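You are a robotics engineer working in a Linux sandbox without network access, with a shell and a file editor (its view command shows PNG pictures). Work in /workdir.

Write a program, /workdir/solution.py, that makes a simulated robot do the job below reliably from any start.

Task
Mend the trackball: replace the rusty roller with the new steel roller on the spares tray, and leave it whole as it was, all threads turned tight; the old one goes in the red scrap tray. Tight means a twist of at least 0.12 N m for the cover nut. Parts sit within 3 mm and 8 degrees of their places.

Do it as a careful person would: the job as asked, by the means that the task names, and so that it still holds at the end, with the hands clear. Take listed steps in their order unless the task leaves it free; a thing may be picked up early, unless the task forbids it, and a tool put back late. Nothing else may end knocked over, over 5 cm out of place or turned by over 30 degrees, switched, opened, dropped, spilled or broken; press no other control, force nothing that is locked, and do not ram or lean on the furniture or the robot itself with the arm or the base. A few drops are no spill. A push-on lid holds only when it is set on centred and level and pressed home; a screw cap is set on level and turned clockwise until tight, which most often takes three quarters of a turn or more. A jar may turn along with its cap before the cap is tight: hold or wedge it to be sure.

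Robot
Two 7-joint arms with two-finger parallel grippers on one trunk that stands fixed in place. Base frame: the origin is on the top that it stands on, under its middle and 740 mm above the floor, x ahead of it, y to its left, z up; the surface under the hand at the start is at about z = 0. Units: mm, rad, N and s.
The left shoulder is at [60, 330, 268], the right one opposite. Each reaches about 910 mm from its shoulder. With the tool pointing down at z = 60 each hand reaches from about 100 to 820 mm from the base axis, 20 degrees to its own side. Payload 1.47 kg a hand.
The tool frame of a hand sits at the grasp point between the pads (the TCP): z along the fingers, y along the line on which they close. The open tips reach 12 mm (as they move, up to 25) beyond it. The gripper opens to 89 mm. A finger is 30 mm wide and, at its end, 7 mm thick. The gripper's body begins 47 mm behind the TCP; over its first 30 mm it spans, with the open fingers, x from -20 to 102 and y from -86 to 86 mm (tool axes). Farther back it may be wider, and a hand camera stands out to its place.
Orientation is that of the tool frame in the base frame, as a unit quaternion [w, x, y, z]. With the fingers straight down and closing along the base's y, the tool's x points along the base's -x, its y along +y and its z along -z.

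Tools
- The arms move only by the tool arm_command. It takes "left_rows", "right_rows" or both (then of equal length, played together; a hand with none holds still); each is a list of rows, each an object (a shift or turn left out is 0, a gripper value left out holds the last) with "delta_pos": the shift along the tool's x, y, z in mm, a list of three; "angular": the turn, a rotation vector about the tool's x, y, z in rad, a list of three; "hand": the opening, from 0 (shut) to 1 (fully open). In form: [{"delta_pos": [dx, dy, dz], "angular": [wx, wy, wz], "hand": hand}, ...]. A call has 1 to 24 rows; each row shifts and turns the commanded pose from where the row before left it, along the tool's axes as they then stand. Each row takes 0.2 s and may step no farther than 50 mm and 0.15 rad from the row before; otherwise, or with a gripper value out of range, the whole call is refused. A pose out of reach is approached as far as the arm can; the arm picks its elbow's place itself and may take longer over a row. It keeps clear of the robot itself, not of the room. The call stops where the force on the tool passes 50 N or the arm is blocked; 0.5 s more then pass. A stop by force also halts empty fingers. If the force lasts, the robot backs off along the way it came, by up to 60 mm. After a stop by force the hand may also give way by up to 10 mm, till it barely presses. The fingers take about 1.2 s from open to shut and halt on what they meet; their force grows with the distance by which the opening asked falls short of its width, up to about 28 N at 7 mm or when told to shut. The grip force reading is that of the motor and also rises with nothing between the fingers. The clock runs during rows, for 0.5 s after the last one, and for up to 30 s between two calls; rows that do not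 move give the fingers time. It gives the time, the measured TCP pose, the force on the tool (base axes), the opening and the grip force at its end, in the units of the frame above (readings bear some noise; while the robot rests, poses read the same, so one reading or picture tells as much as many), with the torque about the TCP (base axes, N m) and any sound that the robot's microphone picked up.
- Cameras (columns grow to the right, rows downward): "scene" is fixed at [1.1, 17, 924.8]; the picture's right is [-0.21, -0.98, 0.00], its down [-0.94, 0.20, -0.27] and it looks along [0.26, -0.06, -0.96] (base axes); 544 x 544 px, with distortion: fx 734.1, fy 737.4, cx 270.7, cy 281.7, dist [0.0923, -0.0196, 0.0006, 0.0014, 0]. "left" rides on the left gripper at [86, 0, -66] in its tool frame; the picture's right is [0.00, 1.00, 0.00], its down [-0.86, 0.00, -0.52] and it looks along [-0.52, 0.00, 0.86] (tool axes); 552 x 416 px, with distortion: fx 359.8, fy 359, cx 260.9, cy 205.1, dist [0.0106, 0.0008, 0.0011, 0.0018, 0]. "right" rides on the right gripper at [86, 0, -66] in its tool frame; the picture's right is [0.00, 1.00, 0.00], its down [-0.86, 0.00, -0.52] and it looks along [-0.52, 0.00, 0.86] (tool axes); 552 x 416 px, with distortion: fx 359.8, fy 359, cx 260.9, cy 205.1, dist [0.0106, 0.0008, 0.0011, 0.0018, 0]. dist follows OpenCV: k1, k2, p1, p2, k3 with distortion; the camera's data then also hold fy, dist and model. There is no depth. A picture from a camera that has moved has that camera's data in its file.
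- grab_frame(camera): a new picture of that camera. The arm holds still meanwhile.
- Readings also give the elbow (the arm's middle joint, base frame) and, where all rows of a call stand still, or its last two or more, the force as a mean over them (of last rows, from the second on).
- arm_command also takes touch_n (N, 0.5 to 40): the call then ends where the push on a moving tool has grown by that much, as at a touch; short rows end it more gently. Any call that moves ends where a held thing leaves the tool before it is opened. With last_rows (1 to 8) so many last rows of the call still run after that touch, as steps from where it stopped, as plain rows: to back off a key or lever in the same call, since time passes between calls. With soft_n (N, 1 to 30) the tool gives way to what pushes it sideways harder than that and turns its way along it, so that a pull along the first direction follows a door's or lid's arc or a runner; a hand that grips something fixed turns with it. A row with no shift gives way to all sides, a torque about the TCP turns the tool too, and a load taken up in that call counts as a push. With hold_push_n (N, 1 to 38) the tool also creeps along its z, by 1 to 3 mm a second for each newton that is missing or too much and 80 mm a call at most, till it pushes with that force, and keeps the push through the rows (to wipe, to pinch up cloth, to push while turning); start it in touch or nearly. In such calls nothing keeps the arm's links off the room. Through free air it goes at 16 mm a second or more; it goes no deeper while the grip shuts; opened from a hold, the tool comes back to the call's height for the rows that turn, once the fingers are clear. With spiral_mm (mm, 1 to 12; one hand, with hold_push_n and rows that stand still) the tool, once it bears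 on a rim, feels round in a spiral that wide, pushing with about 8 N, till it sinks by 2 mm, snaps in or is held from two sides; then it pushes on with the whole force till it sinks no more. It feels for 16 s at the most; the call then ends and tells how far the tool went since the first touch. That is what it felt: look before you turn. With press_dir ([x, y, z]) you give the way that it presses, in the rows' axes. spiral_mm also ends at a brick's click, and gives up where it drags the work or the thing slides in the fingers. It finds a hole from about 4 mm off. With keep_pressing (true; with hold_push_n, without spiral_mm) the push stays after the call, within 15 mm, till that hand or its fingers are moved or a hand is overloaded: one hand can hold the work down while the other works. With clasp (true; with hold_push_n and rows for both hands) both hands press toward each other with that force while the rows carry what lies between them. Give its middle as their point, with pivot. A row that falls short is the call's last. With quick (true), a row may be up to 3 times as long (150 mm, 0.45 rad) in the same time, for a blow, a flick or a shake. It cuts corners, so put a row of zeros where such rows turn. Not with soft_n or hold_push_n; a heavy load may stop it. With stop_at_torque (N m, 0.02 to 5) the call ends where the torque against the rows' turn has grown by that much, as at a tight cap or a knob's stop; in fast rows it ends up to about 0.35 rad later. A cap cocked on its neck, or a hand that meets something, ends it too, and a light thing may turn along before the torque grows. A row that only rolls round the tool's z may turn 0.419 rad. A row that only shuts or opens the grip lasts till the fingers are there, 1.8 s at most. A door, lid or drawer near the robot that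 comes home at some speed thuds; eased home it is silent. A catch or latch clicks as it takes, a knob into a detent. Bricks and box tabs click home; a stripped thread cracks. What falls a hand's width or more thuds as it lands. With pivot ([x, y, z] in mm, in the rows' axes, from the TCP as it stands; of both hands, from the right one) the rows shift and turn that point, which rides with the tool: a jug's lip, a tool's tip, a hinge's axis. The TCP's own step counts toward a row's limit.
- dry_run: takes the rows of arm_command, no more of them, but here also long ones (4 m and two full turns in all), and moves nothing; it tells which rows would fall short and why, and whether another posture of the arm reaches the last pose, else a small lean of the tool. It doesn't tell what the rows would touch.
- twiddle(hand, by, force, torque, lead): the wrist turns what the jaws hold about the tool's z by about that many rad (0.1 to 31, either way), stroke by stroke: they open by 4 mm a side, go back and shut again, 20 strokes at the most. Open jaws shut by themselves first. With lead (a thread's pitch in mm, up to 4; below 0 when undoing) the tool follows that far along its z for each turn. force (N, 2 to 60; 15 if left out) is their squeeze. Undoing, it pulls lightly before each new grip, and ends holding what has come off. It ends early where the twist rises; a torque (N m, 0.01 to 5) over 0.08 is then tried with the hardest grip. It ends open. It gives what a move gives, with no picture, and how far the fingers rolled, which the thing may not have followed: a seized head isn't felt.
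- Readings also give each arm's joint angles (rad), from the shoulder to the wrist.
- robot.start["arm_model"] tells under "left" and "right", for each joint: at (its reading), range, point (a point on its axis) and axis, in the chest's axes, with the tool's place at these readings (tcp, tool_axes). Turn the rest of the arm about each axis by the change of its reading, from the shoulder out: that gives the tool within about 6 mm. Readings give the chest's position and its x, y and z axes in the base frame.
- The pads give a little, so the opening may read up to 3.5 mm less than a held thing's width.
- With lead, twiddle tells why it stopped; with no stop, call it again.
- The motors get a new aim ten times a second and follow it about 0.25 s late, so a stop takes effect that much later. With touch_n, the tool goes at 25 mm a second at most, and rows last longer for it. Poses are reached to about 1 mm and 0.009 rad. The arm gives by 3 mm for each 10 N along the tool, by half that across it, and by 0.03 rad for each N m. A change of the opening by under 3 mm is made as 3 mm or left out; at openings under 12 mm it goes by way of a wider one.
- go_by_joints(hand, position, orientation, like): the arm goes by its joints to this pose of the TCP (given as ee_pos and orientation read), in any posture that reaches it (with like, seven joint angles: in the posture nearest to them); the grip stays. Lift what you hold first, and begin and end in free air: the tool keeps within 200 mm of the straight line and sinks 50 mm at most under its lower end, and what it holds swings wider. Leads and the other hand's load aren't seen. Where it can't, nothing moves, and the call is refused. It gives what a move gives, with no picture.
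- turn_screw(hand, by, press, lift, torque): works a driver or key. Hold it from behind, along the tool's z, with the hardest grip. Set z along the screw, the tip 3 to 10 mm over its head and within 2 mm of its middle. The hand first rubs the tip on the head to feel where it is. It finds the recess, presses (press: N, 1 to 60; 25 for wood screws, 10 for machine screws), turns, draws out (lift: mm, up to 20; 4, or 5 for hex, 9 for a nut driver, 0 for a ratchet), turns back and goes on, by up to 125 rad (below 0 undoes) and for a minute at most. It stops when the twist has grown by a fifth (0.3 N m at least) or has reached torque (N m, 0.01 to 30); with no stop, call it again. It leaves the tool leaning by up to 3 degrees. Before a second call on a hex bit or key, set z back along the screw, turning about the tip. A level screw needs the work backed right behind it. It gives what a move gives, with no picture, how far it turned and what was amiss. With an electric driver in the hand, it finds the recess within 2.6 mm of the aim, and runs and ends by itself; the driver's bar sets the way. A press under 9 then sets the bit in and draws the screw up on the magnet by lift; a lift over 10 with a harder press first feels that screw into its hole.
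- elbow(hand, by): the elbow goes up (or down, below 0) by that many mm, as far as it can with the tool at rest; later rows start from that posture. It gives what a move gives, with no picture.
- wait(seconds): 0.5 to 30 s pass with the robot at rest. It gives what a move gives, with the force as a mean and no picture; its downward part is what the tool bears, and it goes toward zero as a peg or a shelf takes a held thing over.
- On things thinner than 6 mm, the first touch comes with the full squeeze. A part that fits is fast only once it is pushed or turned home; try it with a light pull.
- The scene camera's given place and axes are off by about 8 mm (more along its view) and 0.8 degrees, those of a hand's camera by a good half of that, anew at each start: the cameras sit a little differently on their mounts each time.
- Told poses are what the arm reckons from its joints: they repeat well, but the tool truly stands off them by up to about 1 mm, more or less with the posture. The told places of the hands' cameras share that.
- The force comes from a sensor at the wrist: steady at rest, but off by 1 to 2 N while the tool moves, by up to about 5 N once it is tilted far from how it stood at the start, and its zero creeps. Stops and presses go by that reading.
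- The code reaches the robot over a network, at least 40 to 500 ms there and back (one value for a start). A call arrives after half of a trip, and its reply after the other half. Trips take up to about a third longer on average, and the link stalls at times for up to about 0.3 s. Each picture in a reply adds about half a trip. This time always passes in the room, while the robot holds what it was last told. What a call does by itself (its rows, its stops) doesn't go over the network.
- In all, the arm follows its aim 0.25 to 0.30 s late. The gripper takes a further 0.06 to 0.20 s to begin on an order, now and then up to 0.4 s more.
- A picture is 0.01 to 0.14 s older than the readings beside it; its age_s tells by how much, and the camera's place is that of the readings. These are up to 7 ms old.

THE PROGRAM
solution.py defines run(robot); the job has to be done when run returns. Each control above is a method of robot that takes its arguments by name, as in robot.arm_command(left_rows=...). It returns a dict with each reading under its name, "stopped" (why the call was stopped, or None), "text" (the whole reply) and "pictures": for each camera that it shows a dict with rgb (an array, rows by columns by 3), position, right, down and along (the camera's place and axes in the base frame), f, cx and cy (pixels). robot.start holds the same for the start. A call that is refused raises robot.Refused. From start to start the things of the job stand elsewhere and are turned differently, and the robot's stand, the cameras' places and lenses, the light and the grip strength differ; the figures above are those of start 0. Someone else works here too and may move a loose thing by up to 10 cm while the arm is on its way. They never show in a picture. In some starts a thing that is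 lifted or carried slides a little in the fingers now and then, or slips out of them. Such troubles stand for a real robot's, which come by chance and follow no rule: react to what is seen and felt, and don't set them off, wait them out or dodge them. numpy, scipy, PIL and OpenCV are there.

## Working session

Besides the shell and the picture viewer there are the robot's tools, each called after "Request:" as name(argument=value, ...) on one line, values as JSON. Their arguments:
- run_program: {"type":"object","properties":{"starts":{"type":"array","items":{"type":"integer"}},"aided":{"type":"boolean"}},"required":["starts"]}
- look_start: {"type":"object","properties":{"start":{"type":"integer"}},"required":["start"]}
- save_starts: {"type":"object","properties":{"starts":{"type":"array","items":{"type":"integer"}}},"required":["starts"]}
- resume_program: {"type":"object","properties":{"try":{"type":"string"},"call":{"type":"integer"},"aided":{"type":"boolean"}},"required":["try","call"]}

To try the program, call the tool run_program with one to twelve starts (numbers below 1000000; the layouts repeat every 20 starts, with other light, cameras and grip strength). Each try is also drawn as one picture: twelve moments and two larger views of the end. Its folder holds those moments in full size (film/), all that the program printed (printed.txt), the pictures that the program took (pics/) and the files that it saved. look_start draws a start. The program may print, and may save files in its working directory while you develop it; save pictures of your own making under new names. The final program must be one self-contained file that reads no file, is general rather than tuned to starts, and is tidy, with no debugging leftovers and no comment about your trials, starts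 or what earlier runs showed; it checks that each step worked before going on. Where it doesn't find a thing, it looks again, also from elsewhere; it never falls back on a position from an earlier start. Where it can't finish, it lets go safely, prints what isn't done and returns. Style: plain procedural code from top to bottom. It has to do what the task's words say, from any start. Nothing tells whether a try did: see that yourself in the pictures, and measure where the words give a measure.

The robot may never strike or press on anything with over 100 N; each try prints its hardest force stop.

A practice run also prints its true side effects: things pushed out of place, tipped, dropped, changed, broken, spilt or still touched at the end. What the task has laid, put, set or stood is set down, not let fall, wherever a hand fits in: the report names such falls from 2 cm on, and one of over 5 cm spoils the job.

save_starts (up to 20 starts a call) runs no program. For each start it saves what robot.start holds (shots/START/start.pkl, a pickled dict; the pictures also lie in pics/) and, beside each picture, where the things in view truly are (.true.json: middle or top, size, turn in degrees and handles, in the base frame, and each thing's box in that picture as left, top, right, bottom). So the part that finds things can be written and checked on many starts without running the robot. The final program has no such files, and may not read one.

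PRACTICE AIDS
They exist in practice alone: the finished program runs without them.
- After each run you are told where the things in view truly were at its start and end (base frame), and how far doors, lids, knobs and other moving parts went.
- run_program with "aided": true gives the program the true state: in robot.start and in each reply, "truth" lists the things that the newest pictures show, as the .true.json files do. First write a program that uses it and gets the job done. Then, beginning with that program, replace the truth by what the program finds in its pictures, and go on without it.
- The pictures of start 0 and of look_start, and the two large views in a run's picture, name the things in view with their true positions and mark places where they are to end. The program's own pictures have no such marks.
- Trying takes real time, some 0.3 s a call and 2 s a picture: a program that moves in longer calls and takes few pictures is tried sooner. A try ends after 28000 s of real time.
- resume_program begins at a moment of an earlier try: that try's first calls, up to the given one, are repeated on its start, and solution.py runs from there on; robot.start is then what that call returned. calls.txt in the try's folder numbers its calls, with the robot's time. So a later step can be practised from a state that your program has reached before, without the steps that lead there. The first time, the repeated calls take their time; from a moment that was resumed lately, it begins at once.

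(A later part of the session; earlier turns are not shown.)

Request:
run_program(starts=[0,10,1,6,11,16], aided=true)

```text
start 0: the program ran to its end; ended at 387 s after 255 calls; force stops 0; side effects: none; picture: runs/033_start0/film.png
truly, at the start (base frame, mm): trackball case middle [248.0, -97.0, 22.0], turned -106.0 degrees; steel roller middle [100.0, -177.0, 8.0], turned 139.0 degrees; ball middle [248.0, -97.0, 41.0], turned -106.0 degrees; trackball cover middle [248.0, -97.0, 46.0], turned -106.0 degrees; cover nut middle [266.0, -32.0, 44.0], turned -106.0 degrees; cover nut middle [230.0, -163.0, 44.0], turned -106.0 degrees; red scrap tray top [323.0, 87.0, 4.0], turned 86.0 degrees; scrap tray middle [323.0, 87.0, 12.0], turned -94.0 degrees; leaflet middle [506.0, -133.0, 133.0], turned -84.0 degrees; spares tray middle [224.0, -320.0, 8.0], turned -84.0 degrees
truly, at the end (base frame, mm): trackball case middle [247.0, -100.0, 22.0], turned -105.0 degrees; steel roller middle [100.0, -177.0, 8.0], turned 139.0 degrees; ball middle [247.0, -100.0, 41.0], turned -105.0 degrees; trackball cover middle [247.0, -100.0, 46.0], turned -105.0 degrees; cover nut middle [395.0, -90.0, 9.0], turned 19.0 degrees; cover nut middle [340.0, -161.0, 6.0], turned 0.0 degrees; red scrap tray top [323.0, 87.0, 4.0], turned 86.0 degrees; leaflet middle [506.0, -133.0, 133.0], turned -84.0 degrees; scrap tray middle [323.0, 87.0, 12.0], turned -94.0 degrees; spares tray middle [224.0, -320.0, 8.0], turned -84.0 degrees
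repark: there is no way for the arm to get there
repark: there is no way for the arm to get there
repark: there is no way for the arm to get there
repark: there is no way for the arm to get there
repark: there is no way for the arm to get there
repark: there is no way for the arm to get there
DRILL FAILED 0
CRASH SystemError('drill over')

start 10: the program ran to its end; ended at 1208 s after 671 calls; force stops 0; side effects: none; picture: runs/033_start10/film.png
truly, at the start (base frame, mm): trackball case middle [307.0, -36.0, 22.0], turned -102.0 degrees; steel roller middle [159.0, -108.0, 8.0], turned 71.0 degrees; ball middle [307.0, -36.0, 41.0], turned -102.0 degrees; trackball cover middle [307.0, -36.0, 46.0], turned -102.0 degrees; cover nut middle [320.0, 30.0, 44.0], turned -102.0 degrees; cover nut middle [293.0, -103.0, 44.0], turned -102.0 degrees; red scrap tray top [394.0, 163.0, 4.0], turned 88.0 degrees; leaflet middle [565.0, -41.0, 133.0], turned -88.0 degrees; scrap tray middle [394.0, 163.0, 12.0], turned -92.0 degrees; spares tray middle [296.0, -284.0, 8.0], turned -108.0 degrees
truly, at the end (base frame, mm): trackball case middle [306.0, -38.0, 22.0], turned -102.0 degrees; steel roller middle [159.0, -108.0, 8.0], turned 71.0 degrees; trackball cover middle [307.0, -37.0, 46.0], turned -102.0 degrees; red scrap tray top [394.0, 163.0, 4.0], turned 88.0 degrees; spares tray middle [296.0, -284.0, 8.0], turned -108.0 degrees; leaflet middle [565.0, -41.0, 133.0], turned -88.0 degrees
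repark: the grip on the nut missed
repark: the nut is nowhere to be seen
repark: the nut cannot be made out from above
repark: the nut is nowhere to be seen
repark: the nut is nowhere to be seen
repark: the nut is nowhere to be seen
DRILL FAILED 0
CRASH SystemError('drill over')

start 1: the program ran to its end; ended at 945 s after 519 calls; force stops 0; side effects: none; picture: runs/033_start1/film.png
truly, at the start (base frame, mm): trackball case middle [218.0, -97.0, 22.0], turned -98.0 degrees; steel roller middle [391.0, -211.0, 8.0], turned -105.0 degrees; ball middle [218.0, -97.0, 41.0], turned -98.0 degrees; trackball cover middle [218.0, -97.0, 46.0], turned -98.0 degrees; cover nut middle [228.0, -30.0, 44.0], turned -98.0 degrees; cover nut middle [208.0, -164.0, 44.0], turned -98.0 degrees; red scrap tray top [388.0, 94.0, 4.0], turned 88.0 degrees; leaflet middle [560.0, -81.0, 133.0], turned -90.0 degrees; scrap tray middle [388.0, 94.0, 12.0], turned -92.0 degrees; spares tray middle [260.0, -380.0, 8.0], turned -73.0 degrees
truly, at the end (base frame, mm): trackball case middle [218.0, -98.0, 22.0], turned -98.0 degrees; steel roller middle [391.0, -211.0, 8.0], turned -105.0 degrees; ball middle [218.0, -98.0, 41.0], turned -98.0 degrees; trackball cover middle [218.0, -99.0, 46.0], turned -99.0 degrees; cover nut middle [340.0, -210.0, 6.0], turned -5.0 degrees; cover nut middle [290.0, -230.0, 6.0], turned -42.0 degrees; red scrap tray top [388.0, 94.0, 4.0], turned 88.0 degrees; spares tray middle [260.0, -380.0, 8.0], turned -73.0 degrees; leaflet middle [560.0, -81.0, 133.0], turned -90.0 degrees; scrap tray middle [388.0, 94.0, 12.0], turned -92.0 degrees
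CRASH SystemError('drill over')

start 6: the program ran to its end; ended at 871 s after 513 calls; force stops 0; side effects: none; picture: runs/033_start6/film.png
truly, at the start (base frame, mm): trackball case middle [161.0, -51.0, 22.0], turned -65.0 degrees; steel roller middle [356.0, -107.0, 8.0], turned 156.0 degrees; ball middle [161.0, -51.0, 41.0], turned -65.0 degrees; trackball cover middle [161.0, -51.0, 46.0], turned -65.0 degrees; cover nut middle [133.0, 11.0, 44.0], turned -65.0 degrees; cover nut middle [190.0, -113.0, 44.0], turned -65.0 degrees; red scrap tray top [380.0, 104.0, 4.0], turned 94.0 degrees; scrap tray middle [380.0, 104.0, 12.0], turned -86.0 degrees; leaflet middle [558.0, -105.0, 133.0], turned -95.0 degrees; spares tray middle [292.0, -363.0, 8.0], turned -60.0 degrees
truly, at the end (base frame, mm): trackball case middle [161.0, -52.0, 22.0], turned -66.0 degrees; steel roller middle [356.0, -107.0, 8.0], turned 156.0 degrees; ball middle [161.0, -52.0, 41.0], turned -66.0 degrees; trackball cover middle [161.0, -51.0, 46.0], turned -66.0 degrees; cover nut middle [381.0, -59.0, 6.0], turned 91.0 degrees; cover nut middle [230.0, -160.0, 6.0], turned 14.0 degrees; red scrap tray top [380.0, 104.0, 4.0], turned 94.0 degrees; leaflet middle [558.0, -105.0, 133.0], turned -95.0 degrees; scrap tray middle [380.0, 104.0, 12.0], turned -86.0 degrees; spares tray middle [292.0, -363.0, 8.0], turned -60.0 degrees
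drop_nut: the grip on the nut missed
repark: it found no way there; nothing moved
CRASH SystemError('drill over')

start 11: the program ran to its end; ended at 917 s after 538 calls; force stops 0; side effects: none; picture: runs/033_start11/film.png
truly, at the start (base frame, mm): trackball case middle [191.0, 77.0, 22.0], turned -34.0 degrees; steel roller middle [238.0, -107.0, 8.0], turned -137.0 degrees; ball middle [191.0, 77.0, 41.0], turned -34.0 degrees; trackball cover middle [191.0, 77.0, 46.0], turned -34.0 degrees; cover nut middle [135.0, 115.0, 44.0], turned -34.0 degrees; cover nut middle [247.0, 38.0, 44.0], turned -34.0 degrees; red scrap tray top [373.0, 175.0, 4.0], turned 88.0 degrees; leaflet middle [552.0, -22.0, 133.0], turned -94.0 degrees; scrap tray middle [373.0, 175.0, 12.0], turned -92.0 degrees; spares tray middle [265.0, -284.0, 8.0], turned -94.0 degrees
truly, at the end (base frame, mm): trackball case middle [191.0, 76.0, 22.0], turned -35.0 degrees; steel roller middle [238.0, -107.0, 8.0], turned -137.0 degrees; ball middle [191.0, 76.0, 41.0], turned -35.0 degrees; trackball cover middle [191.0, 76.0, 46.0], turned -35.0 degrees; cover nut middle [291.0, -150.0, 6.0], turned 91.0 degrees; cover nut middle [350.0, 71.0, 6.0], turned 62.0 degrees; red scrap tray top [373.0, 175.0, 4.0], turned 88.0 degrees; spares tray middle [265.0, -284.0, 8.0], turned -94.0 degrees; leaflet middle [552.0, -22.0, 133.0], turned -94.0 degrees; scrap tray middle [373.0, 175.0, 12.0], turned -92.0 degrees
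repark: it found no way there; nothing moved
CRASH SystemError('drill over')

start 16: the program ran to its end; ended at 1444 s after 850 calls; force stops 0; side effects: none; picture: runs/033_start16/film.png
truly, at the start (base frame, mm): trackball case middle [302.0, -108.0, 22.0], turned -58.0 degrees; steel roller middle [424.0, -259.0, 8.0], turned 132.0 degrees; ball middle [302.0, -108.0, 41.0], turned -58.0 degrees; trackball cover middle [302.0, -108.0, 46.0], turned -58.0 degrees; cover nut middle [266.0, -51.0, 44.0], turned -58.0 degrees; cover nut middle [339.0, -166.0, 44.0], turned -58.0 degrees; red scrap tray top [348.0, 104.0, 4.0], turned 117.0 degrees; scrap tray middle [348.0, 104.0, 12.0], turned -63.0 degrees; leaflet middle [568.0, -144.0, 133.0], turned -87.0 degrees; spares tray middle [245.0, -370.0, 8.0], turned -83.0 degrees
truly, at the end (base frame, mm): trackball case middle [301.0, -109.0, 22.0], turned -58.0 degrees; steel roller middle [424.0, -259.0, 8.0], turned 132.0 degrees; ball middle [301.0, -109.0, 41.0], turned -58.0 degrees; trackball cover middle [301.0, -109.0, 46.0], turned -58.0 degrees; cover nut middle [455.0, -130.0, 10.0], turned 95.0 degrees; cover nut middle [369.0, -220.0, 6.0], turned 30.0 degrees; red scrap tray top [344.0, 97.0, 4.0], turned 113.0 degrees; scrap tray middle [344.0, 97.0, 12.0], turned -67.0 degrees; leaflet middle [568.0, -144.0, 133.0], turned -87.0 degrees; spares tray middle [245.0, -370.0, 8.0], turned -83.0 degrees
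repark: the nut slipped out
repark: the grip on the nut missed
repark: the grip on the nut missed
repark: the nut cannot be gripped squarely
repark: the nut cannot be gripped squarely
repark: the nut cannot be gripped squarely
repark: the arm was stopped on its way
DRILL FAILED 2
CRASH SystemError('drill over')
```

```bash
cd /workdir/runs; for s in 1 6 11; do echo == $s; awk '/DROPPED/{p=1} p' 033_start$s/log.txt | grep -E "DROPPED|examine|take nut|!!|CALL|sink left" | grep -v "sink left -\?0\.. xy.* 28\.[0-9] " | sed -E 's/ +/ /g; s/ xy \[[^]]*\]//; s/\[.0\.[0-9]+ .*//' | cut -c1-150; done
```

```text
== 1
 349.9 DROPPED 0 [270.6 29.5 49.7 40. -45.1 0.1]
 362.9 examine nut v15 False [269.8 29.9 6. ] -> [269.8 29.9 6. 0. 0. 0. ] fallen ERR [-60.2 -1.1 0. ] yaw -69.0 tilt 180 
 400.0 examine nut v20 True [330.2 32.1 6. ] -> [330.2 31.3 5.9 0. 0. 0. ] fallen ERR 
 413.4 sink left 0.9 [321.9 25.9 29.9 30. 0. 0. ] [-0.1, 0.8, -0.1]
 414.9 take nut gap 18.4 force 28.0 [ 9.9 0. -24.5 -0. -0.2 0.2]
 425.4 sink left -0.4 [262.4 23.8 30.6 40. 0.2 -0.2] [-0.1, 0.3, 0.5]
 438.6 examine nut v23 True [269.5 30.7 6. ] -> [269.8 30.8 5.1 39.8 0. -0. ] fallen 
 452.4 sink left 0.0 [278.1 38. 27.4 39.8 10. 0. ] [-0.2, 0.7, 0.3]
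 454.1 take nut gap 18.4 force 27.8 [ -7.7 0.4 -24.2 0. -9.6 -0.1]
 462.3 sink left 17.1 [288.9 52.8 30.1 85. -60.4 0.1] [0.9, -0.1, 2.3]
 477.9 sink left -1.6 [ 338.9 -227.2 30.1 85. -60.4 0.1] [0.5, -0.1, 1.1]
 485.0 CALL 275 None [] True [ 335.6 -204.5 151.1 76.8 -49.5 0.4] [0.5, 0.3, 0.6] 88.8
 498.1 examine nut v26 True [ 340.3 -208.5 6. ] -> [ 340.1 -211.9 9.2 446.7 0. 0. ] fallen ERR [0.1 0.1 0.2] yaw -88.3 tilt 90 
 514.5 sink left -0.1 [ 341.3 -200.5 27.5 87.4 10. 0. ] [0.5, 1.0, 0.7]
 516.0 take nut gap 18.4 force 27.9 [ -8.3 -0.2 -20.2 0.1 -10.1 0.3]
 528.1 sink left -1.3 [ 338.6 -223.2 27.1 84.6 -59.9 0. ] [0.6, 0.3, 1.1]
 545.8 examine nut v29 True [ 339.9 -210.1 9.2] -> [ 339.9 -213.1 5.5 85.7 0. -0. ] ERR 
 561.3 sink left 0.6 [ 339.8 -213.1 27.8 85.7 0. 0. ] [0.4, 0.6, 0.2]
 562.9 take nut gap 18.4 force 28.3 
 583.6 examine nut v32 True [ 340. -210. 6.] -> [ 340. -210.1 5.2 85.5 -0. 0. ] ERR [ 0. -0.1 -0.8] yaw 0.0 tilt 0 
 600.6 sink left -0.1 [ 339.8 -210.4 27.5 85.5 0. 0. ] [0.3, 0.6, 0.3]
 602.2 take nut gap 18.4 force 27.8 [ -0.3 0. -23.1 -0. 0.1 -0.2]
 613.0 DROPPED 1 [240.2 29.8 56.1 39.8 -44.6 0.2]
 631.2 examine nut v35 True [240.3 30.1 6. ] -> [273.5 15.1 5.4 0. 0. -0. ] fallen ERR 
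 645.5 sink left 0.7 [279.4 24.8 27.7 60. 10. 0. ] [-0.1, 1.0, 0.3]
 647.1 take nut gap 20.0 force 27.8 [ -6.9 0.5 -24.4 -0. -10. 0.1]
 661.4 sink left -0.1 [ 338.9 -227.7 29.6 85. -60. -0. ] [0.5, 0.1, 1.2]
 679.2 examine nut v38 True [ 340.8 -210.8 6. ] -> [ 336.5 -214.4 9.2 87.5 0. -0. ] fallen ERR 
 695.2 sink left 0.0 [ 337.9 -202.5 27.5 87.9 10. 0. ] [0.2, 0.8, 0.5]
 696.7 take nut gap 18.4 force 27.7 [ -9. 0.5 -20.3 -0.1 -10.3 -0. ]
 708.7 sink left -1.8 [ 339.3 -223. 27.8 85.3 -59.7 -0.2] [0.7, 0.5, 1.2]
 726.6 examine nut v41 True [ 340.6 -209.9 9.2] -> [ 341. -211.4 5.2 84.9 0. 0. ] ERR [ 0. 0.6 -0.8] yaw 0.0 tilt 0 
 741.9 sink left 0.2 [ 340.7 -211.6 27.5 84.9 0. 0. ] [0.0, 0.8, -0.1]
 743.5 take nut gap 18.4 force 27.6 
 764.6 examine nut v44 True [ 339.7 -210. 6. ] -> [ 340. -209.3 5.5 84.8 -0. 0. ] ERR [ 0. 0.7 -0.5] yaw 0.0 tilt 0 
 781.2 sink left -0.1 [ 340.1 -209.3 27.8 84.8 0. 0. ] [0.0, 0.5, -0.4]
 782.6 take nut gap 18.4 force 27.6 
 793.3 DROPPED 2 [239.9 30.7 61.5 39.8 -44.7 0.3]
 811.1 examine nut v47 True [240. 30. 6.] -> [256.3 11.4 4.8 -0. -0. 0. ] fallen ERR 
 825.8 sink left 0.3 [261.8 21.2 27.1 60. 10. 0. ] [-0.4, -0.2, 2.3]
 827.1 take nut gap 18.4 force 27.9 [ -7.2 0.1 -24.5 0. -10.1 -0.1]
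 841.6 sink left -1.1 [ 338.6 -227.6 30.1 85. -59.9 0.1] [0.7, 0.1, 0.8]
 859.2 examine nut v50 True [ 340.1 -210. 6. ] -> [ 339.5 -213.2 9.2 85.4 0. -0. ] fallen ERR 
 875.8 sink left -0.2 [ 340.8 -202.2 27.5 79.8 10. 0. ] [0.1, 0.9, -0.2]
 877.1 take nut gap 18.4 force 27.9 [ -8.5 0.1 -20.1 -0.1 -10. 0. ]
 889.2 sink left -1.5 [ 338.9 -223.1 27.2 85.2 -60. -0.2] [0.2, -0.1, 2.0]
 906.9 examine nut v53 True [ 339.8 -209.5 9.2] -> [ 339.8 -211.2 5.5 84.8 -0. -0. ] ERR 
 922.7 sink left 0.1 [ 339.7 -211.6 27.8 84.8 0. 0. ] [0.1, 0.8, 0.0]
 924.1 take nut gap 18.4 force 27.9 
 944.4 examine nut v56 True [ 340. -210. 6.] -> [ 340.3 -210.1 5.7 84.7 0. 0. ] ERR 
== 6
 382.4 DROPPED 0 [289.6 -70.4 50. 39.7 -45. -0. ]
 387.8 CALL 244 None [] True [290.6 -70.1 104.7 39.9 -45. -0.1] [0.3, -0.7, 0.2] 88.9
 392.3 examine nut v15 True [289.8 -70.4 6. ] -> [306.7 -56. 6.2 -0. 0. 0. ] ERR 
 407.6 take nut gap 18.3 force 28.6 
 416.2 sink left 0.4 [309.4 -49.9 27.8 0.1 0.2 -0.2] [0.5, 0.4, -0.5]
 432.9 examine nut v18 True [309.7 -49.9 6. ] -> [308.9 -50.5 5.8 0.1 0. 0. ] ERR [-1.1 -0.5 -0.2] yaw 0.0 tilt 0 
 462.0 examine nut v21 False [309.3 -50.6 5.8] -> [309.3 -50.6 5.8 0.1 0. -0. ] fallen ERR [ 1.3 53.4 -0.2] yaw -41.9 tilt 0 
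 492.5 examine nut v26 True [ 308.9 -104.9 6. ] -> [ 308.1 -104.3 5.9 0. 0. 0. ] ERR 
 507.8 take nut gap 19.1 force 27.6 [ -0.6 0. -22.5 0. -0. -0.1]
 516.0 DROPPED 1 [280.4 -60.3 56.6 39.8 -45.1 0.3]
 528.8 examine nut v29 True [280.5 -59.7 6. ] -> [288.9 -14.8 9.2 159.3 0. -0. ] fallen ERR 
 554.3 sink left 0.8 [277.7 -11.1 27.5 158.1 10. 0. ] [0.2, -0.1, -0.4]
 555.9 take nut gap 18.3 force 27.4 [ -7.9 0. -20.6 0.5 -9.9 -0.2]
 573.7 sink left 14.9 [339.5 -59.1 26.9 39.1 -60.1 1. ] [0.4, -1.3, -0.6]
 587.2 sink left 0.9 [ 316.1 -159. 26.9 -5.9 -60.1 1. ] [0.6, -1.2, -0.6]
 614.8 examine nut v32 True [ 330.2 -160. 9.2] -> [ 328.3 -160.7 5.9 -4.4 -0. -0. ] ERR 
 630.9 take nut gap 18.3 force 27.8 [ -0.6 0. -21.6 0. 0.2 0.1]
 639.9 sink left -0.3 [ 330.3 -159.6 27.6 45.5 -0.2 -0.1] [0.2, 0.2, 0.0]
 652.1 examine nut v35 True [ 330.7 -159.9 6. ] -> [ 330.9 -159.7 5.8 45.5 -0. 0. ] ERR 
 669.9 take nut gap 18.7 force 27.9 [ -0.4 0. -22.5 -0. 0. -0.2]
 678.7 DROPPED 2 [280.3 -60.3 61.9 40. -45.1 -0.1]
 691.2 examine nut v38 False [280.3 -59.8 6. ] -> [280.3 -59.8 6. 0. 0. 0. ] fallen ERR [-75.7 -56.8 0. ] yaw -73.0 tilt 180 
 728.3 examine nut v43 True [356.3 -2.4 6. ] -> [355.8 -2.9 6. 0. -0. -0. ] fallen ERR 
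 744.8 take nut gap 19.1 force 28.3 [ -7.9 -0.1 -24.3 -0. -9.4 0.2]
 755.6 sink left 14.3 [306.7 -51. 30.4 40. -60.6 -0.2] [0.6, -1.0, 0.7]
 766.1 sink left -1.0 [378.3 -77.2 30.4 85. -60.6 -0.2] [-0.6, 0.1, 1.2]
 779.0 examine nut v46 True [380.3 -59.2 6. ] -> [379. -61.5 9.2 80. 0. 0. ] fallen ERR [-1. 0.5 0.2] yaw -5.0 tilt 90 
 803.4 sink left -0.7 [380.5 -50.6 27.5 84.5 10. 0. ] [0.1, 0.0, -0.4]
 804.8 take nut gap 18.3 force 27.9 [ -8.7 0.2 -19.8 0.1 -10. 0.4]
 817.0 sink left -1.9 [379. -72.8 27.2 84.6 -60. -0.1] [-0.5, -0.3, 0.9]
 830.4 examine nut v49 True [380.3 -58.6 9.2] -> [380.8 -58.6 5.7 85.4 0. -0. ] ERR 
 847.4 sink left -0.0 [380.7 -59. 28. 135.4 0. 0. ] [0.7, 0.1, -0.1]
 849.0 take nut gap 18.3 force 28.2 [ -0.1 0. -22.4 -0. -0.1 0.1]
 870.7 examine nut v52 True [380.1 -59.7 6. ] -> [380. -59.4 5.7 135.3 -0. 0. ] ERR [-1. -0.4 -0.3] yaw 0.0 tilt 0 
== 11
 360.0 DROPPED 0 [ 279.7 -141.1 49.7 40. -44.8 -0. ]
 372.9 examine nut v15 False [ 279.8 -140.4 6. ] -> [ 279.8 -140.4 6. 0. 0. 0. ] fallen ERR [ 13.8 -114.4 -3. ] yaw 27.0 tilt 90 
 408.6 examine nut v20 False [ 254.5 -323.7 9.2] -> [ 279.8 -140.4 6. 0. 0. 0. ] fallen ERR [ 13.8 -114.4 -3. ] yaw 27.0 tilt 90 
 419.9 examine nut v22 False [ 306.3 -375.1 9.2] -> [ 279.8 -140.4 6. 0. 0. 0. ] fallen ERR [ 13.8 -114.4 -3. ] yaw 27.0 tilt 90 
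 433.4 examine nut v24 False [263.9 -23.9 9.2] -> [ 279.8 -140.4 6. 0. 0. 0. ] fallen ERR [ 13.8 -114.4 -3. ] yaw 27.0 tilt 90 
 444.4 examine nut v26 False [ 209.4 -366.1 9.2] -> [ 279.8 -140.4 6. 0. 0. 0. ] fallen ERR [ 13.8 -114.4 -3. ] yaw 27.0 tilt 90 
 496.5 examine nut v34 True [266.4 -26.3 9.2] -> [265.3 -25.8 9.2 152.7 0. 0. ] fallen ERR 
 512.2 sink left -0.1 [265.8 -26. 29.2 154.7 0. 0. ] [0.1, 0.4, -0.3]
 513.8 take nut gap 18.4 force 25.0 
 525.7 sink left -0.1 [340. -70.1 29.3 40.3 0. 0.1] [0.2, 0.0, 0.0]
 537.4 examine nut v37 True [339.6 -69.8 9.2] -> [338.8 -70.4 9.2 401.2 0. -0. ] fallen ERR 
 551.4 sink left 0.3 [347.7 -62.9 27.5 40.2 10. 0. ] [-0.1, 0.3, -0.5]
 552.8 take nut gap 18.4 force 24.8 [ -8.5 -0.3 -20.3 0. -9.6 0.2]
 557.5 CALL 331 None [] True [329.8 -87.2 69. 40.2 -57.5 -0.2] [0.1, -0.3, 0.0] 18.4
 566.2 sink left -1.3 [329.4 -88.3 27.2 39.9 -60.4 -0. ] [0.6, -0.2, 1.0]
 585.9 examine nut v40 True [340.2 -80.4 9.2] -> [338.3 -82.8 5.6 40. -0. -0. ] ERR 
 599.5 sink left -0.5 [338.1 -82.5 27.9 40. 0. 0. ] [0.1, 0.0, -0.6]
 601.0 take nut gap 18.4 force 24.8 
 609.8 sink left -0.3 [339.7 -80.4 27.8 39.7 0.1 0.4] [0.1, 0.1, -0.3]
 621.7 examine nut v43 True [340.3 -80. 6. ] -> [339.9 -79.8 6. 39.7 0. -0. ] ERR 
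 637.8 take nut gap 18.4 force 25.3 
 644.8 DROPPED 1 [289. -70.5 56.6 39.8 -45.2 0.1]
 650.0 CALL 384 None [] True [289.9 -70.3 103.7 39.7 -45.3 0.1] [-0.1, -0.2, 0.1] 88.3
 655.6 examine nut v46 False [289.8 -70.1 6. ] -> [289.8 -70.1 6. 0. 0. 0. ] fallen ERR [-102.2 -80.1 0. ] yaw -4.0 tilt 180 
 687.9 examine nut v51 True [392.6 10.9 6. ] -> [392.9 9.9 5.9 -0. -0. 0. ] fallen ERR 
 704.0 take nut gap 19.6 force 25.0 [ -7.4 -0. -23.6 -0. -10.1 0. ]
 725.4 sink left -1.0 [ 273.3 -148.5 29.8 -5. -59.9 -0. ] [-0.3, -0.3, 0.7]
 741.9 examine nut v54 True [ 290.4 -149.8 6. ] -> [ 286.2 -148.4 9.2 -2.9 -0. -0. ] fallen ERR 
 755.2 sink left 0.3 [ 297.9 -148.9 27.5 -7. 10. 0. ] [-0.1, 0.1, -1.0]
 756.7 take nut gap 18.4 force 24.9 [ -8.5 0.2 -20.3 0.3 -9.7 -0.4]
 777.0 sink left -2.0 [ 289.1 -163.4 27.2 84.5 -60.3 0.7] [0.3, 0.4, 0.1]
 794.8 examine nut v57 True [ 290.7 -148.7 9.2] -> [ 290.6 -150.3 5.8 85.8 0. -0. ] ERR 
 811.4 take nut gap 18.4 force 25.0 
 820.1 sink left -0.2 [ 290. -150.7 27.6 86.1 -0.2 0.1] [-0.2, 0.2, -0.6]
 831.1 examine nut v60 True [ 289.9 -149.6 6. ] -> [ 289.9 -149.6 6.2 86.1 0. -0. ] ERR 
 848.6 take nut gap 18.4 force 25.0 
 856.0 DROPPED 2 [ 279.9 -140.2 62.1 39.8 -44.6 0.1]
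 868.6 examine nut v63 True [ 279.6 -140.5 6. ] -> [ 296. -126.4 6.4 -0. 0. -0. ] ERR [0. 0.6 0.4] yaw 0.0 tilt 0 
 894.8 take nut gap 18.4 force 24.5 
 903.5 sink left 0.3 [ 289.7 -150. 27.5 0. 0.3 0.1] [-0.4, -0.2, -0.2]
 916.3 examine nut v66 True [ 290.7 -149.8 6. ] -> [ 290.9 -149.1 6.3 0. 0. -0. ] ERR 
```

```bash
cd /workdir/runs; for s in 0 10; do echo == $s; grep chart 033_start$s/log.txt | head -1; awk '/DROPPED/{p=1} p' 033_start$s/log.txt | grep -E "DROPPED|examine|take nut|!! repark|CALL|sink left|sight|dry" | sed -E 's/ +/ /g; s/ xy \[[^]]*\]//' | cut -c1-220 | head -16; done; echo == 16;  awk '/DROPPED/{p=1} p' 033_start16/log.txt | grep -E "DROPPED|examine|take nut|!! |CALL|sink left" | sed -E 's/ +/ /g; s/ xy \[[^]]*\]//; s/\[.0\.[0-9]+ .*//' | cut -c1-170 | tail -62 | head -44
```

```text
== 0
  16.9    chart [ 394.  -10. -142.]
 316.8 DROPPED 0 [ 350.2 -110.2 50.3 84.9 -45. -0.2]
 326.2 examine nut v15 False [ 350. -110. 6.] -> [ 350. -110. 6. 0. 0. 0.] fallen ERR [-45. -20. -3.] yaw -19.0 tilt 90 ['0.37 0.15', '0.17 0.15', '0.21 0.08']
 351.1 examine nut v20 False [ 231.5 -364.7 9.2] -> [ 350. -110. 6. 0. 0. 0.] fallen ERR [-45. -20. -3.] yaw -19.0 tilt 90 ['0.14 0.14', '0.17 0.16', '0.18 0.12']
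 361.8 examine nut v22 False [ 183.6 -410.1 9.2] -> [ 350. -110. 6. 0. 0. 0.] fallen ERR [-45. -20. -3.] yaw -19.0 tilt 90 ['0.13 0.11', '0.16 0.13', '0.14 0.11']
 374.7 examine nut v24 True [397. -88.5 9.2] -> [395.7 -89.2 9.2 289.2 -0. -0. ] fallen ERR [0.7 0.8 0.2] yaw -89.8 tilt 90 ['0.25 0.24', '0.26 0.24', '0.39 0.24']
== 10
  20.0    chart [468.  -4. -46.]
 369.7 DROPPED 0 [ 231. -159.5 55.8 40.2 -14.9 -0.4]
 385.6 examine nut v15 False [ 229.9 -159.9 6. ] -> [ 229.9 -159.9 6. 0. 0. 0. ] fallen ERR [-35.1 -32.9 0. ] yaw 24.0 tilt 180 ['0.10 0.07', '0.06 0.06', '0.18 0.11']
 416.3 examine nut v20 True [ 265.5 -129.1 6. ] -> [ 264.9 -127.7 4.9 -0. 0. 0. ] ERR [-0.1 -0.7 -1.1] yaw 0.0 tilt 180 ['0.45 0.45', '0.46 0.46', '0.23 0.19']
 422.9 sight nut v21 True 0.62 [ 265.8 -127.8 4.9 -0. 0. 0. ] ERR [ 0.8 -0.8 -1.1] yaw 0.0 tilt 180
 426.3 sink left 35.5 [ 265.8 -127.8 27.2 -0. 0. 0. ] [-0.9, 0.6, 1.4]
 438.4 examine nut v23 False [ 265.8 -127.8 4.9] -> [ 265.8 -127.8 4.9 -0. 0. 0. ] fallen ERR [ 0.8 -0.8 -1.1] yaw 24.0 tilt 180 ['0.44 0.36', '0.46 0.37', '0.21 0.14']
 469.4 examine nut v28 True [ 265.2 -129.1 6. ] -> [ 264.8 -127.5 4.8 0. 0. -0. ] ERR [-0.2 -0.5 -1.2] yaw 0.0 tilt 180 ['0.45 0.45', '0.48 0.48', '0.22 0.18']
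 477.7 sight nut v29 False 0.31 [ 265.1 -128. 4.8 0. 0. -0. ] ERR [ 0.1 -1. -1.2] yaw 0.0 tilt 180
 487.8 examine nut v31 True [ 264.8 -127.5 4.8] -> [ 264.9 -127.6 5.2 0. 0. 0. ] ERR [-0.1 -0.6 -0.8] yaw 0.0 tilt 180 ['0.48 0.40', '0.48 0.48', '0.18 0.14']
 495.6 sight nut v32 False 0.33 [ 265.2 -127.9 5.2 -0. 0. -0. ] ERR [ 0.2 -0.9 -0.8] yaw 0.0 tilt 180
 505.5 examine nut v34 False [ 264.9 -127.6 5.2] -> [ 264.9 -127.6 5.2 0. 0. 0. ] fallen ERR [-0.1 -0.6 -0.8] yaw 24.0 tilt 180 ['0.45 0.37', '0.47 0.47', '0.18 0.16']
 537.1 examine nut v39 False [ 265.5 -128.1 6. ] -> [ 264.9 -127.6 5.2 0. 0. 0. ] fallen ERR [-0.1 -0.6 -0.8] yaw 24.0 tilt 180 ['0.43 0.39', '0.48 0.35', '0.24 0.23']
 541.2 examine nut v39 False [ 42.7 263.1 9.2] -> [ 264.9 -127.6 5.2 0. 0. 0. ] fallen ERR [-0.1 -0.6 -0.8] yaw 24.0 tilt 180 ['0.43 0.39', '0.48 0.35', '0.24 0.23']
 551.0 examine nut v41 False [ 268.5 -193.6 9.2] -> [ 264.9 -127.6 5.2 0. 0. 0. ] fallen ERR [-0.1 -0.6 -0.8] yaw 24.0 tilt 180 ['0.14 0.13', '0.18 0.18', '0.16 0.14']
 563.1 examine nut v43 False [ 276.5 -323.7 9.2] -> [ 264.9 -127.6 5.2 0. 0. 0. ] fallen ERR [-0.1 -0.6 -0.8] yaw 24.0 tilt 180 ['0.32 0.15', '0.22 0.13', '0.19 0.17']
 618.5 examine nut v51 False [ 264.5 -127.8 6. ] -> [ 264.9 -127.6 5.2 0. 0. 0. ] fallen ERR [-0.1 -0.6 -0.8] yaw 24.0 tilt 180 ['0.45 0.44', '0.44 0.44', '0.22 0.19']
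== 16
 904.9 sink left 0.2 [390. -50.1 28.5 84.8 0. -0. ] [-1.0, 0.1, 0.4]
 915.4 examine nut v69 True [390.8 -49.8 9.2] -> [391.1 -49.4 9.2 87. 0. 0. ] fallen ERR 
 930.0 sink left -0.5 [390.9 -49.5 29.2 86. 0. 0. ] [-0.6, 0.5, -0.1]
 931.3 take nut gap 18.4 force 28.1 
 940.7 sink left -0.1 [389.9 -50.1 28.7 84.8 -0. -0.3] [-0.7, 0.5, 0.1]
 951.8 examine nut v72 True [390. -49.9 9.2] -> [389.5 -49.7 9.2 81.2 -0. 0. ] fallen ERR 
 966.4 sink left 0.3 [390.1 -49.9 29.2 87.9 0. 0. ] [-0.7, 0.5, 0.0]
 967.9 take nut gap 18.4 force 28.6 
 977.2 sink left 0.1 [390. -50.4 29.4 85. 0.1 0.2] [-0.6, 0.4, 0.3]
 987.8 examine nut v75 True [390.1 -50.7 9.2] -> [389.3 -50.4 9.2 81.6 -0. -0. ] fallen ERR 
1002.1 sink left 0.0 [390.4 -50.9 29.2 87.9 0. 0. ] [-0.6, 0.6, -0.1]
1003.4 take nut gap 18.4 force 28.0 
1012.8 sink left -0.2 [389.9 -50.2 29.4 84.9 0.3 -0.2] [-0.6, 0.6, 0.0]
1024.2 examine nut v78 True [389.8 -49.5 9.2] -> [388.8 -49. 9.2 81.2 0. -0. ] fallen ERR [-1.2 -0. 0.2] yaw 85.2 tilt 90 
1038.5 sink left 0.5 [390.1 -49.5 29.2 90.3 0. 0. ] [-0.6, 0.6, -0.1]
1039.8 take nut gap 18.4 force 27.6 [ -0.3 0. -20.4 -0.4 0.2 -0. ]
1049.1 sink left -0.2 [390. -49.8 29.6 85.4 -0.2 -0. ] [-0.7, 0.5, 0.2]
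1059.6 examine nut v81 True [390.5 -50.2 9.2] -> [390.5 -50.2 9.2 86.3 -0. -0. ] fallen ERR 
1074.2 sink left 0.2 [391.1 -50.3 29.2 91. 0. 0. ] [-0.6, 0.4, 0.0]
1075.7 take nut gap 18.4 force 28.0 [ -0.1 0. -20.1 0.1 0. -0. ]
1085.0 sink left -0.1 [390. -49.9 29.3 84.9 -0. 0. ] [-0.3, 0.7, 0.2]
1095.5 examine nut v84 True [390.1 -50.5 9.2] -> [389.1 -50.8 9.2 81.8 -0. 0. ] fallen ERR 
1110.2 sink left -0.4 [390.2 -51.1 29.2 89.3 0. 0. ] [-0.4, 0.5, 0.0]
1111.7 take nut gap 18.4 force 27.7 [ -0.8 0. -19.5 -0. -0.3 -0.2]
1121.2 sink left 0.3 [390.1 -49.1 28.7 85. 0.3 0.2] [-0.7, 0.6, 0.5]
1132.0 examine nut v87 True [389.4 -49.8 9.2] -> [388.8 -48.7 9.2 80.7 -0. -0. ] fallen ERR 
1146.1 sink left -0.1 [389.5 -49.3 29.2 87.9 0. 0. ] [-0.6, 0.6, 0.1]
1147.7 take nut gap 18.4 force 27.7 [ -0.6 0. -20. -0.2 0.2 0.2]
1157.0 sink left -0.0 [390. -49.4 29.2 85.2 -0.2 -0.2] [-0.4, 0.6, 0.3]
1167.8 examine nut v90 True [390.8 -50. 9.2] -> [390.7 -49.4 9.2 81.8 -0. 0. ] fallen ERR 
1182.5 sink left -0.5 [391.1 -49.8 29.2 88.1 0. 0. ] [-0.5, 0.7, 0.1]
1184.0 take nut gap 18.4 force 28.1 [ -0.3 0. -19.7 0.1 0.5 -0. ]
1193.2 sink left 0.0 [390. -49.9 28.9 84.9 -0.5 0. ] [0.0, 0.7, 0.2]
1204.8 examine nut v93 True [390.5 -50.8 9.2] -> [389.9 -50.6 9.2 81.7 0. -0. ] fallen ERR 
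1219.5 sink left -0.6 [390.7 -50.8 29.2 88.9 0. 0. ] [-0.3, 0.9, -0.1]
1221.2 take nut gap 18.4 force 27.7 [ -1. 0. -19.3 0.1 0.4 -0.2]
1230.5 sink left 0.2 [390.2 -49.2 28.5 84.9 -0.4 0.2] [-0.5, 0.6, 0.5]
1241.1 examine nut v96 True [390.5 -49.4 9.2] -> [390.2 -48.7 9.2 81.2 0. -0. ] fallen ERR 
1255.8 sink left -0.9 [390.7 -49. 29.2 88.9 0. 0. ] [-0.4, 0.6, -0.2]
1257.3 take nut gap 18.4 force 27.9 [ -0.4 0. -19. 0.2 -0.2 0.5]
1266.8 sink left -0.1 [389.9 -49.5 28.2 84.8 0.2 -0.5] [-0.4, 0.4, 0.7]
1277.1 examine nut v99 True [390. -49.7 9.2] -> [389.4 -49.5 9.2 81.9 0. 0. ] fallen ERR 
1291.9 sink left 0.3 [390.4 -49.7 29.2 89. 0. 0. ] [-0.5, 0.5, 0.0]
1293.2 take nut gap 18.4 force 27.9 
```

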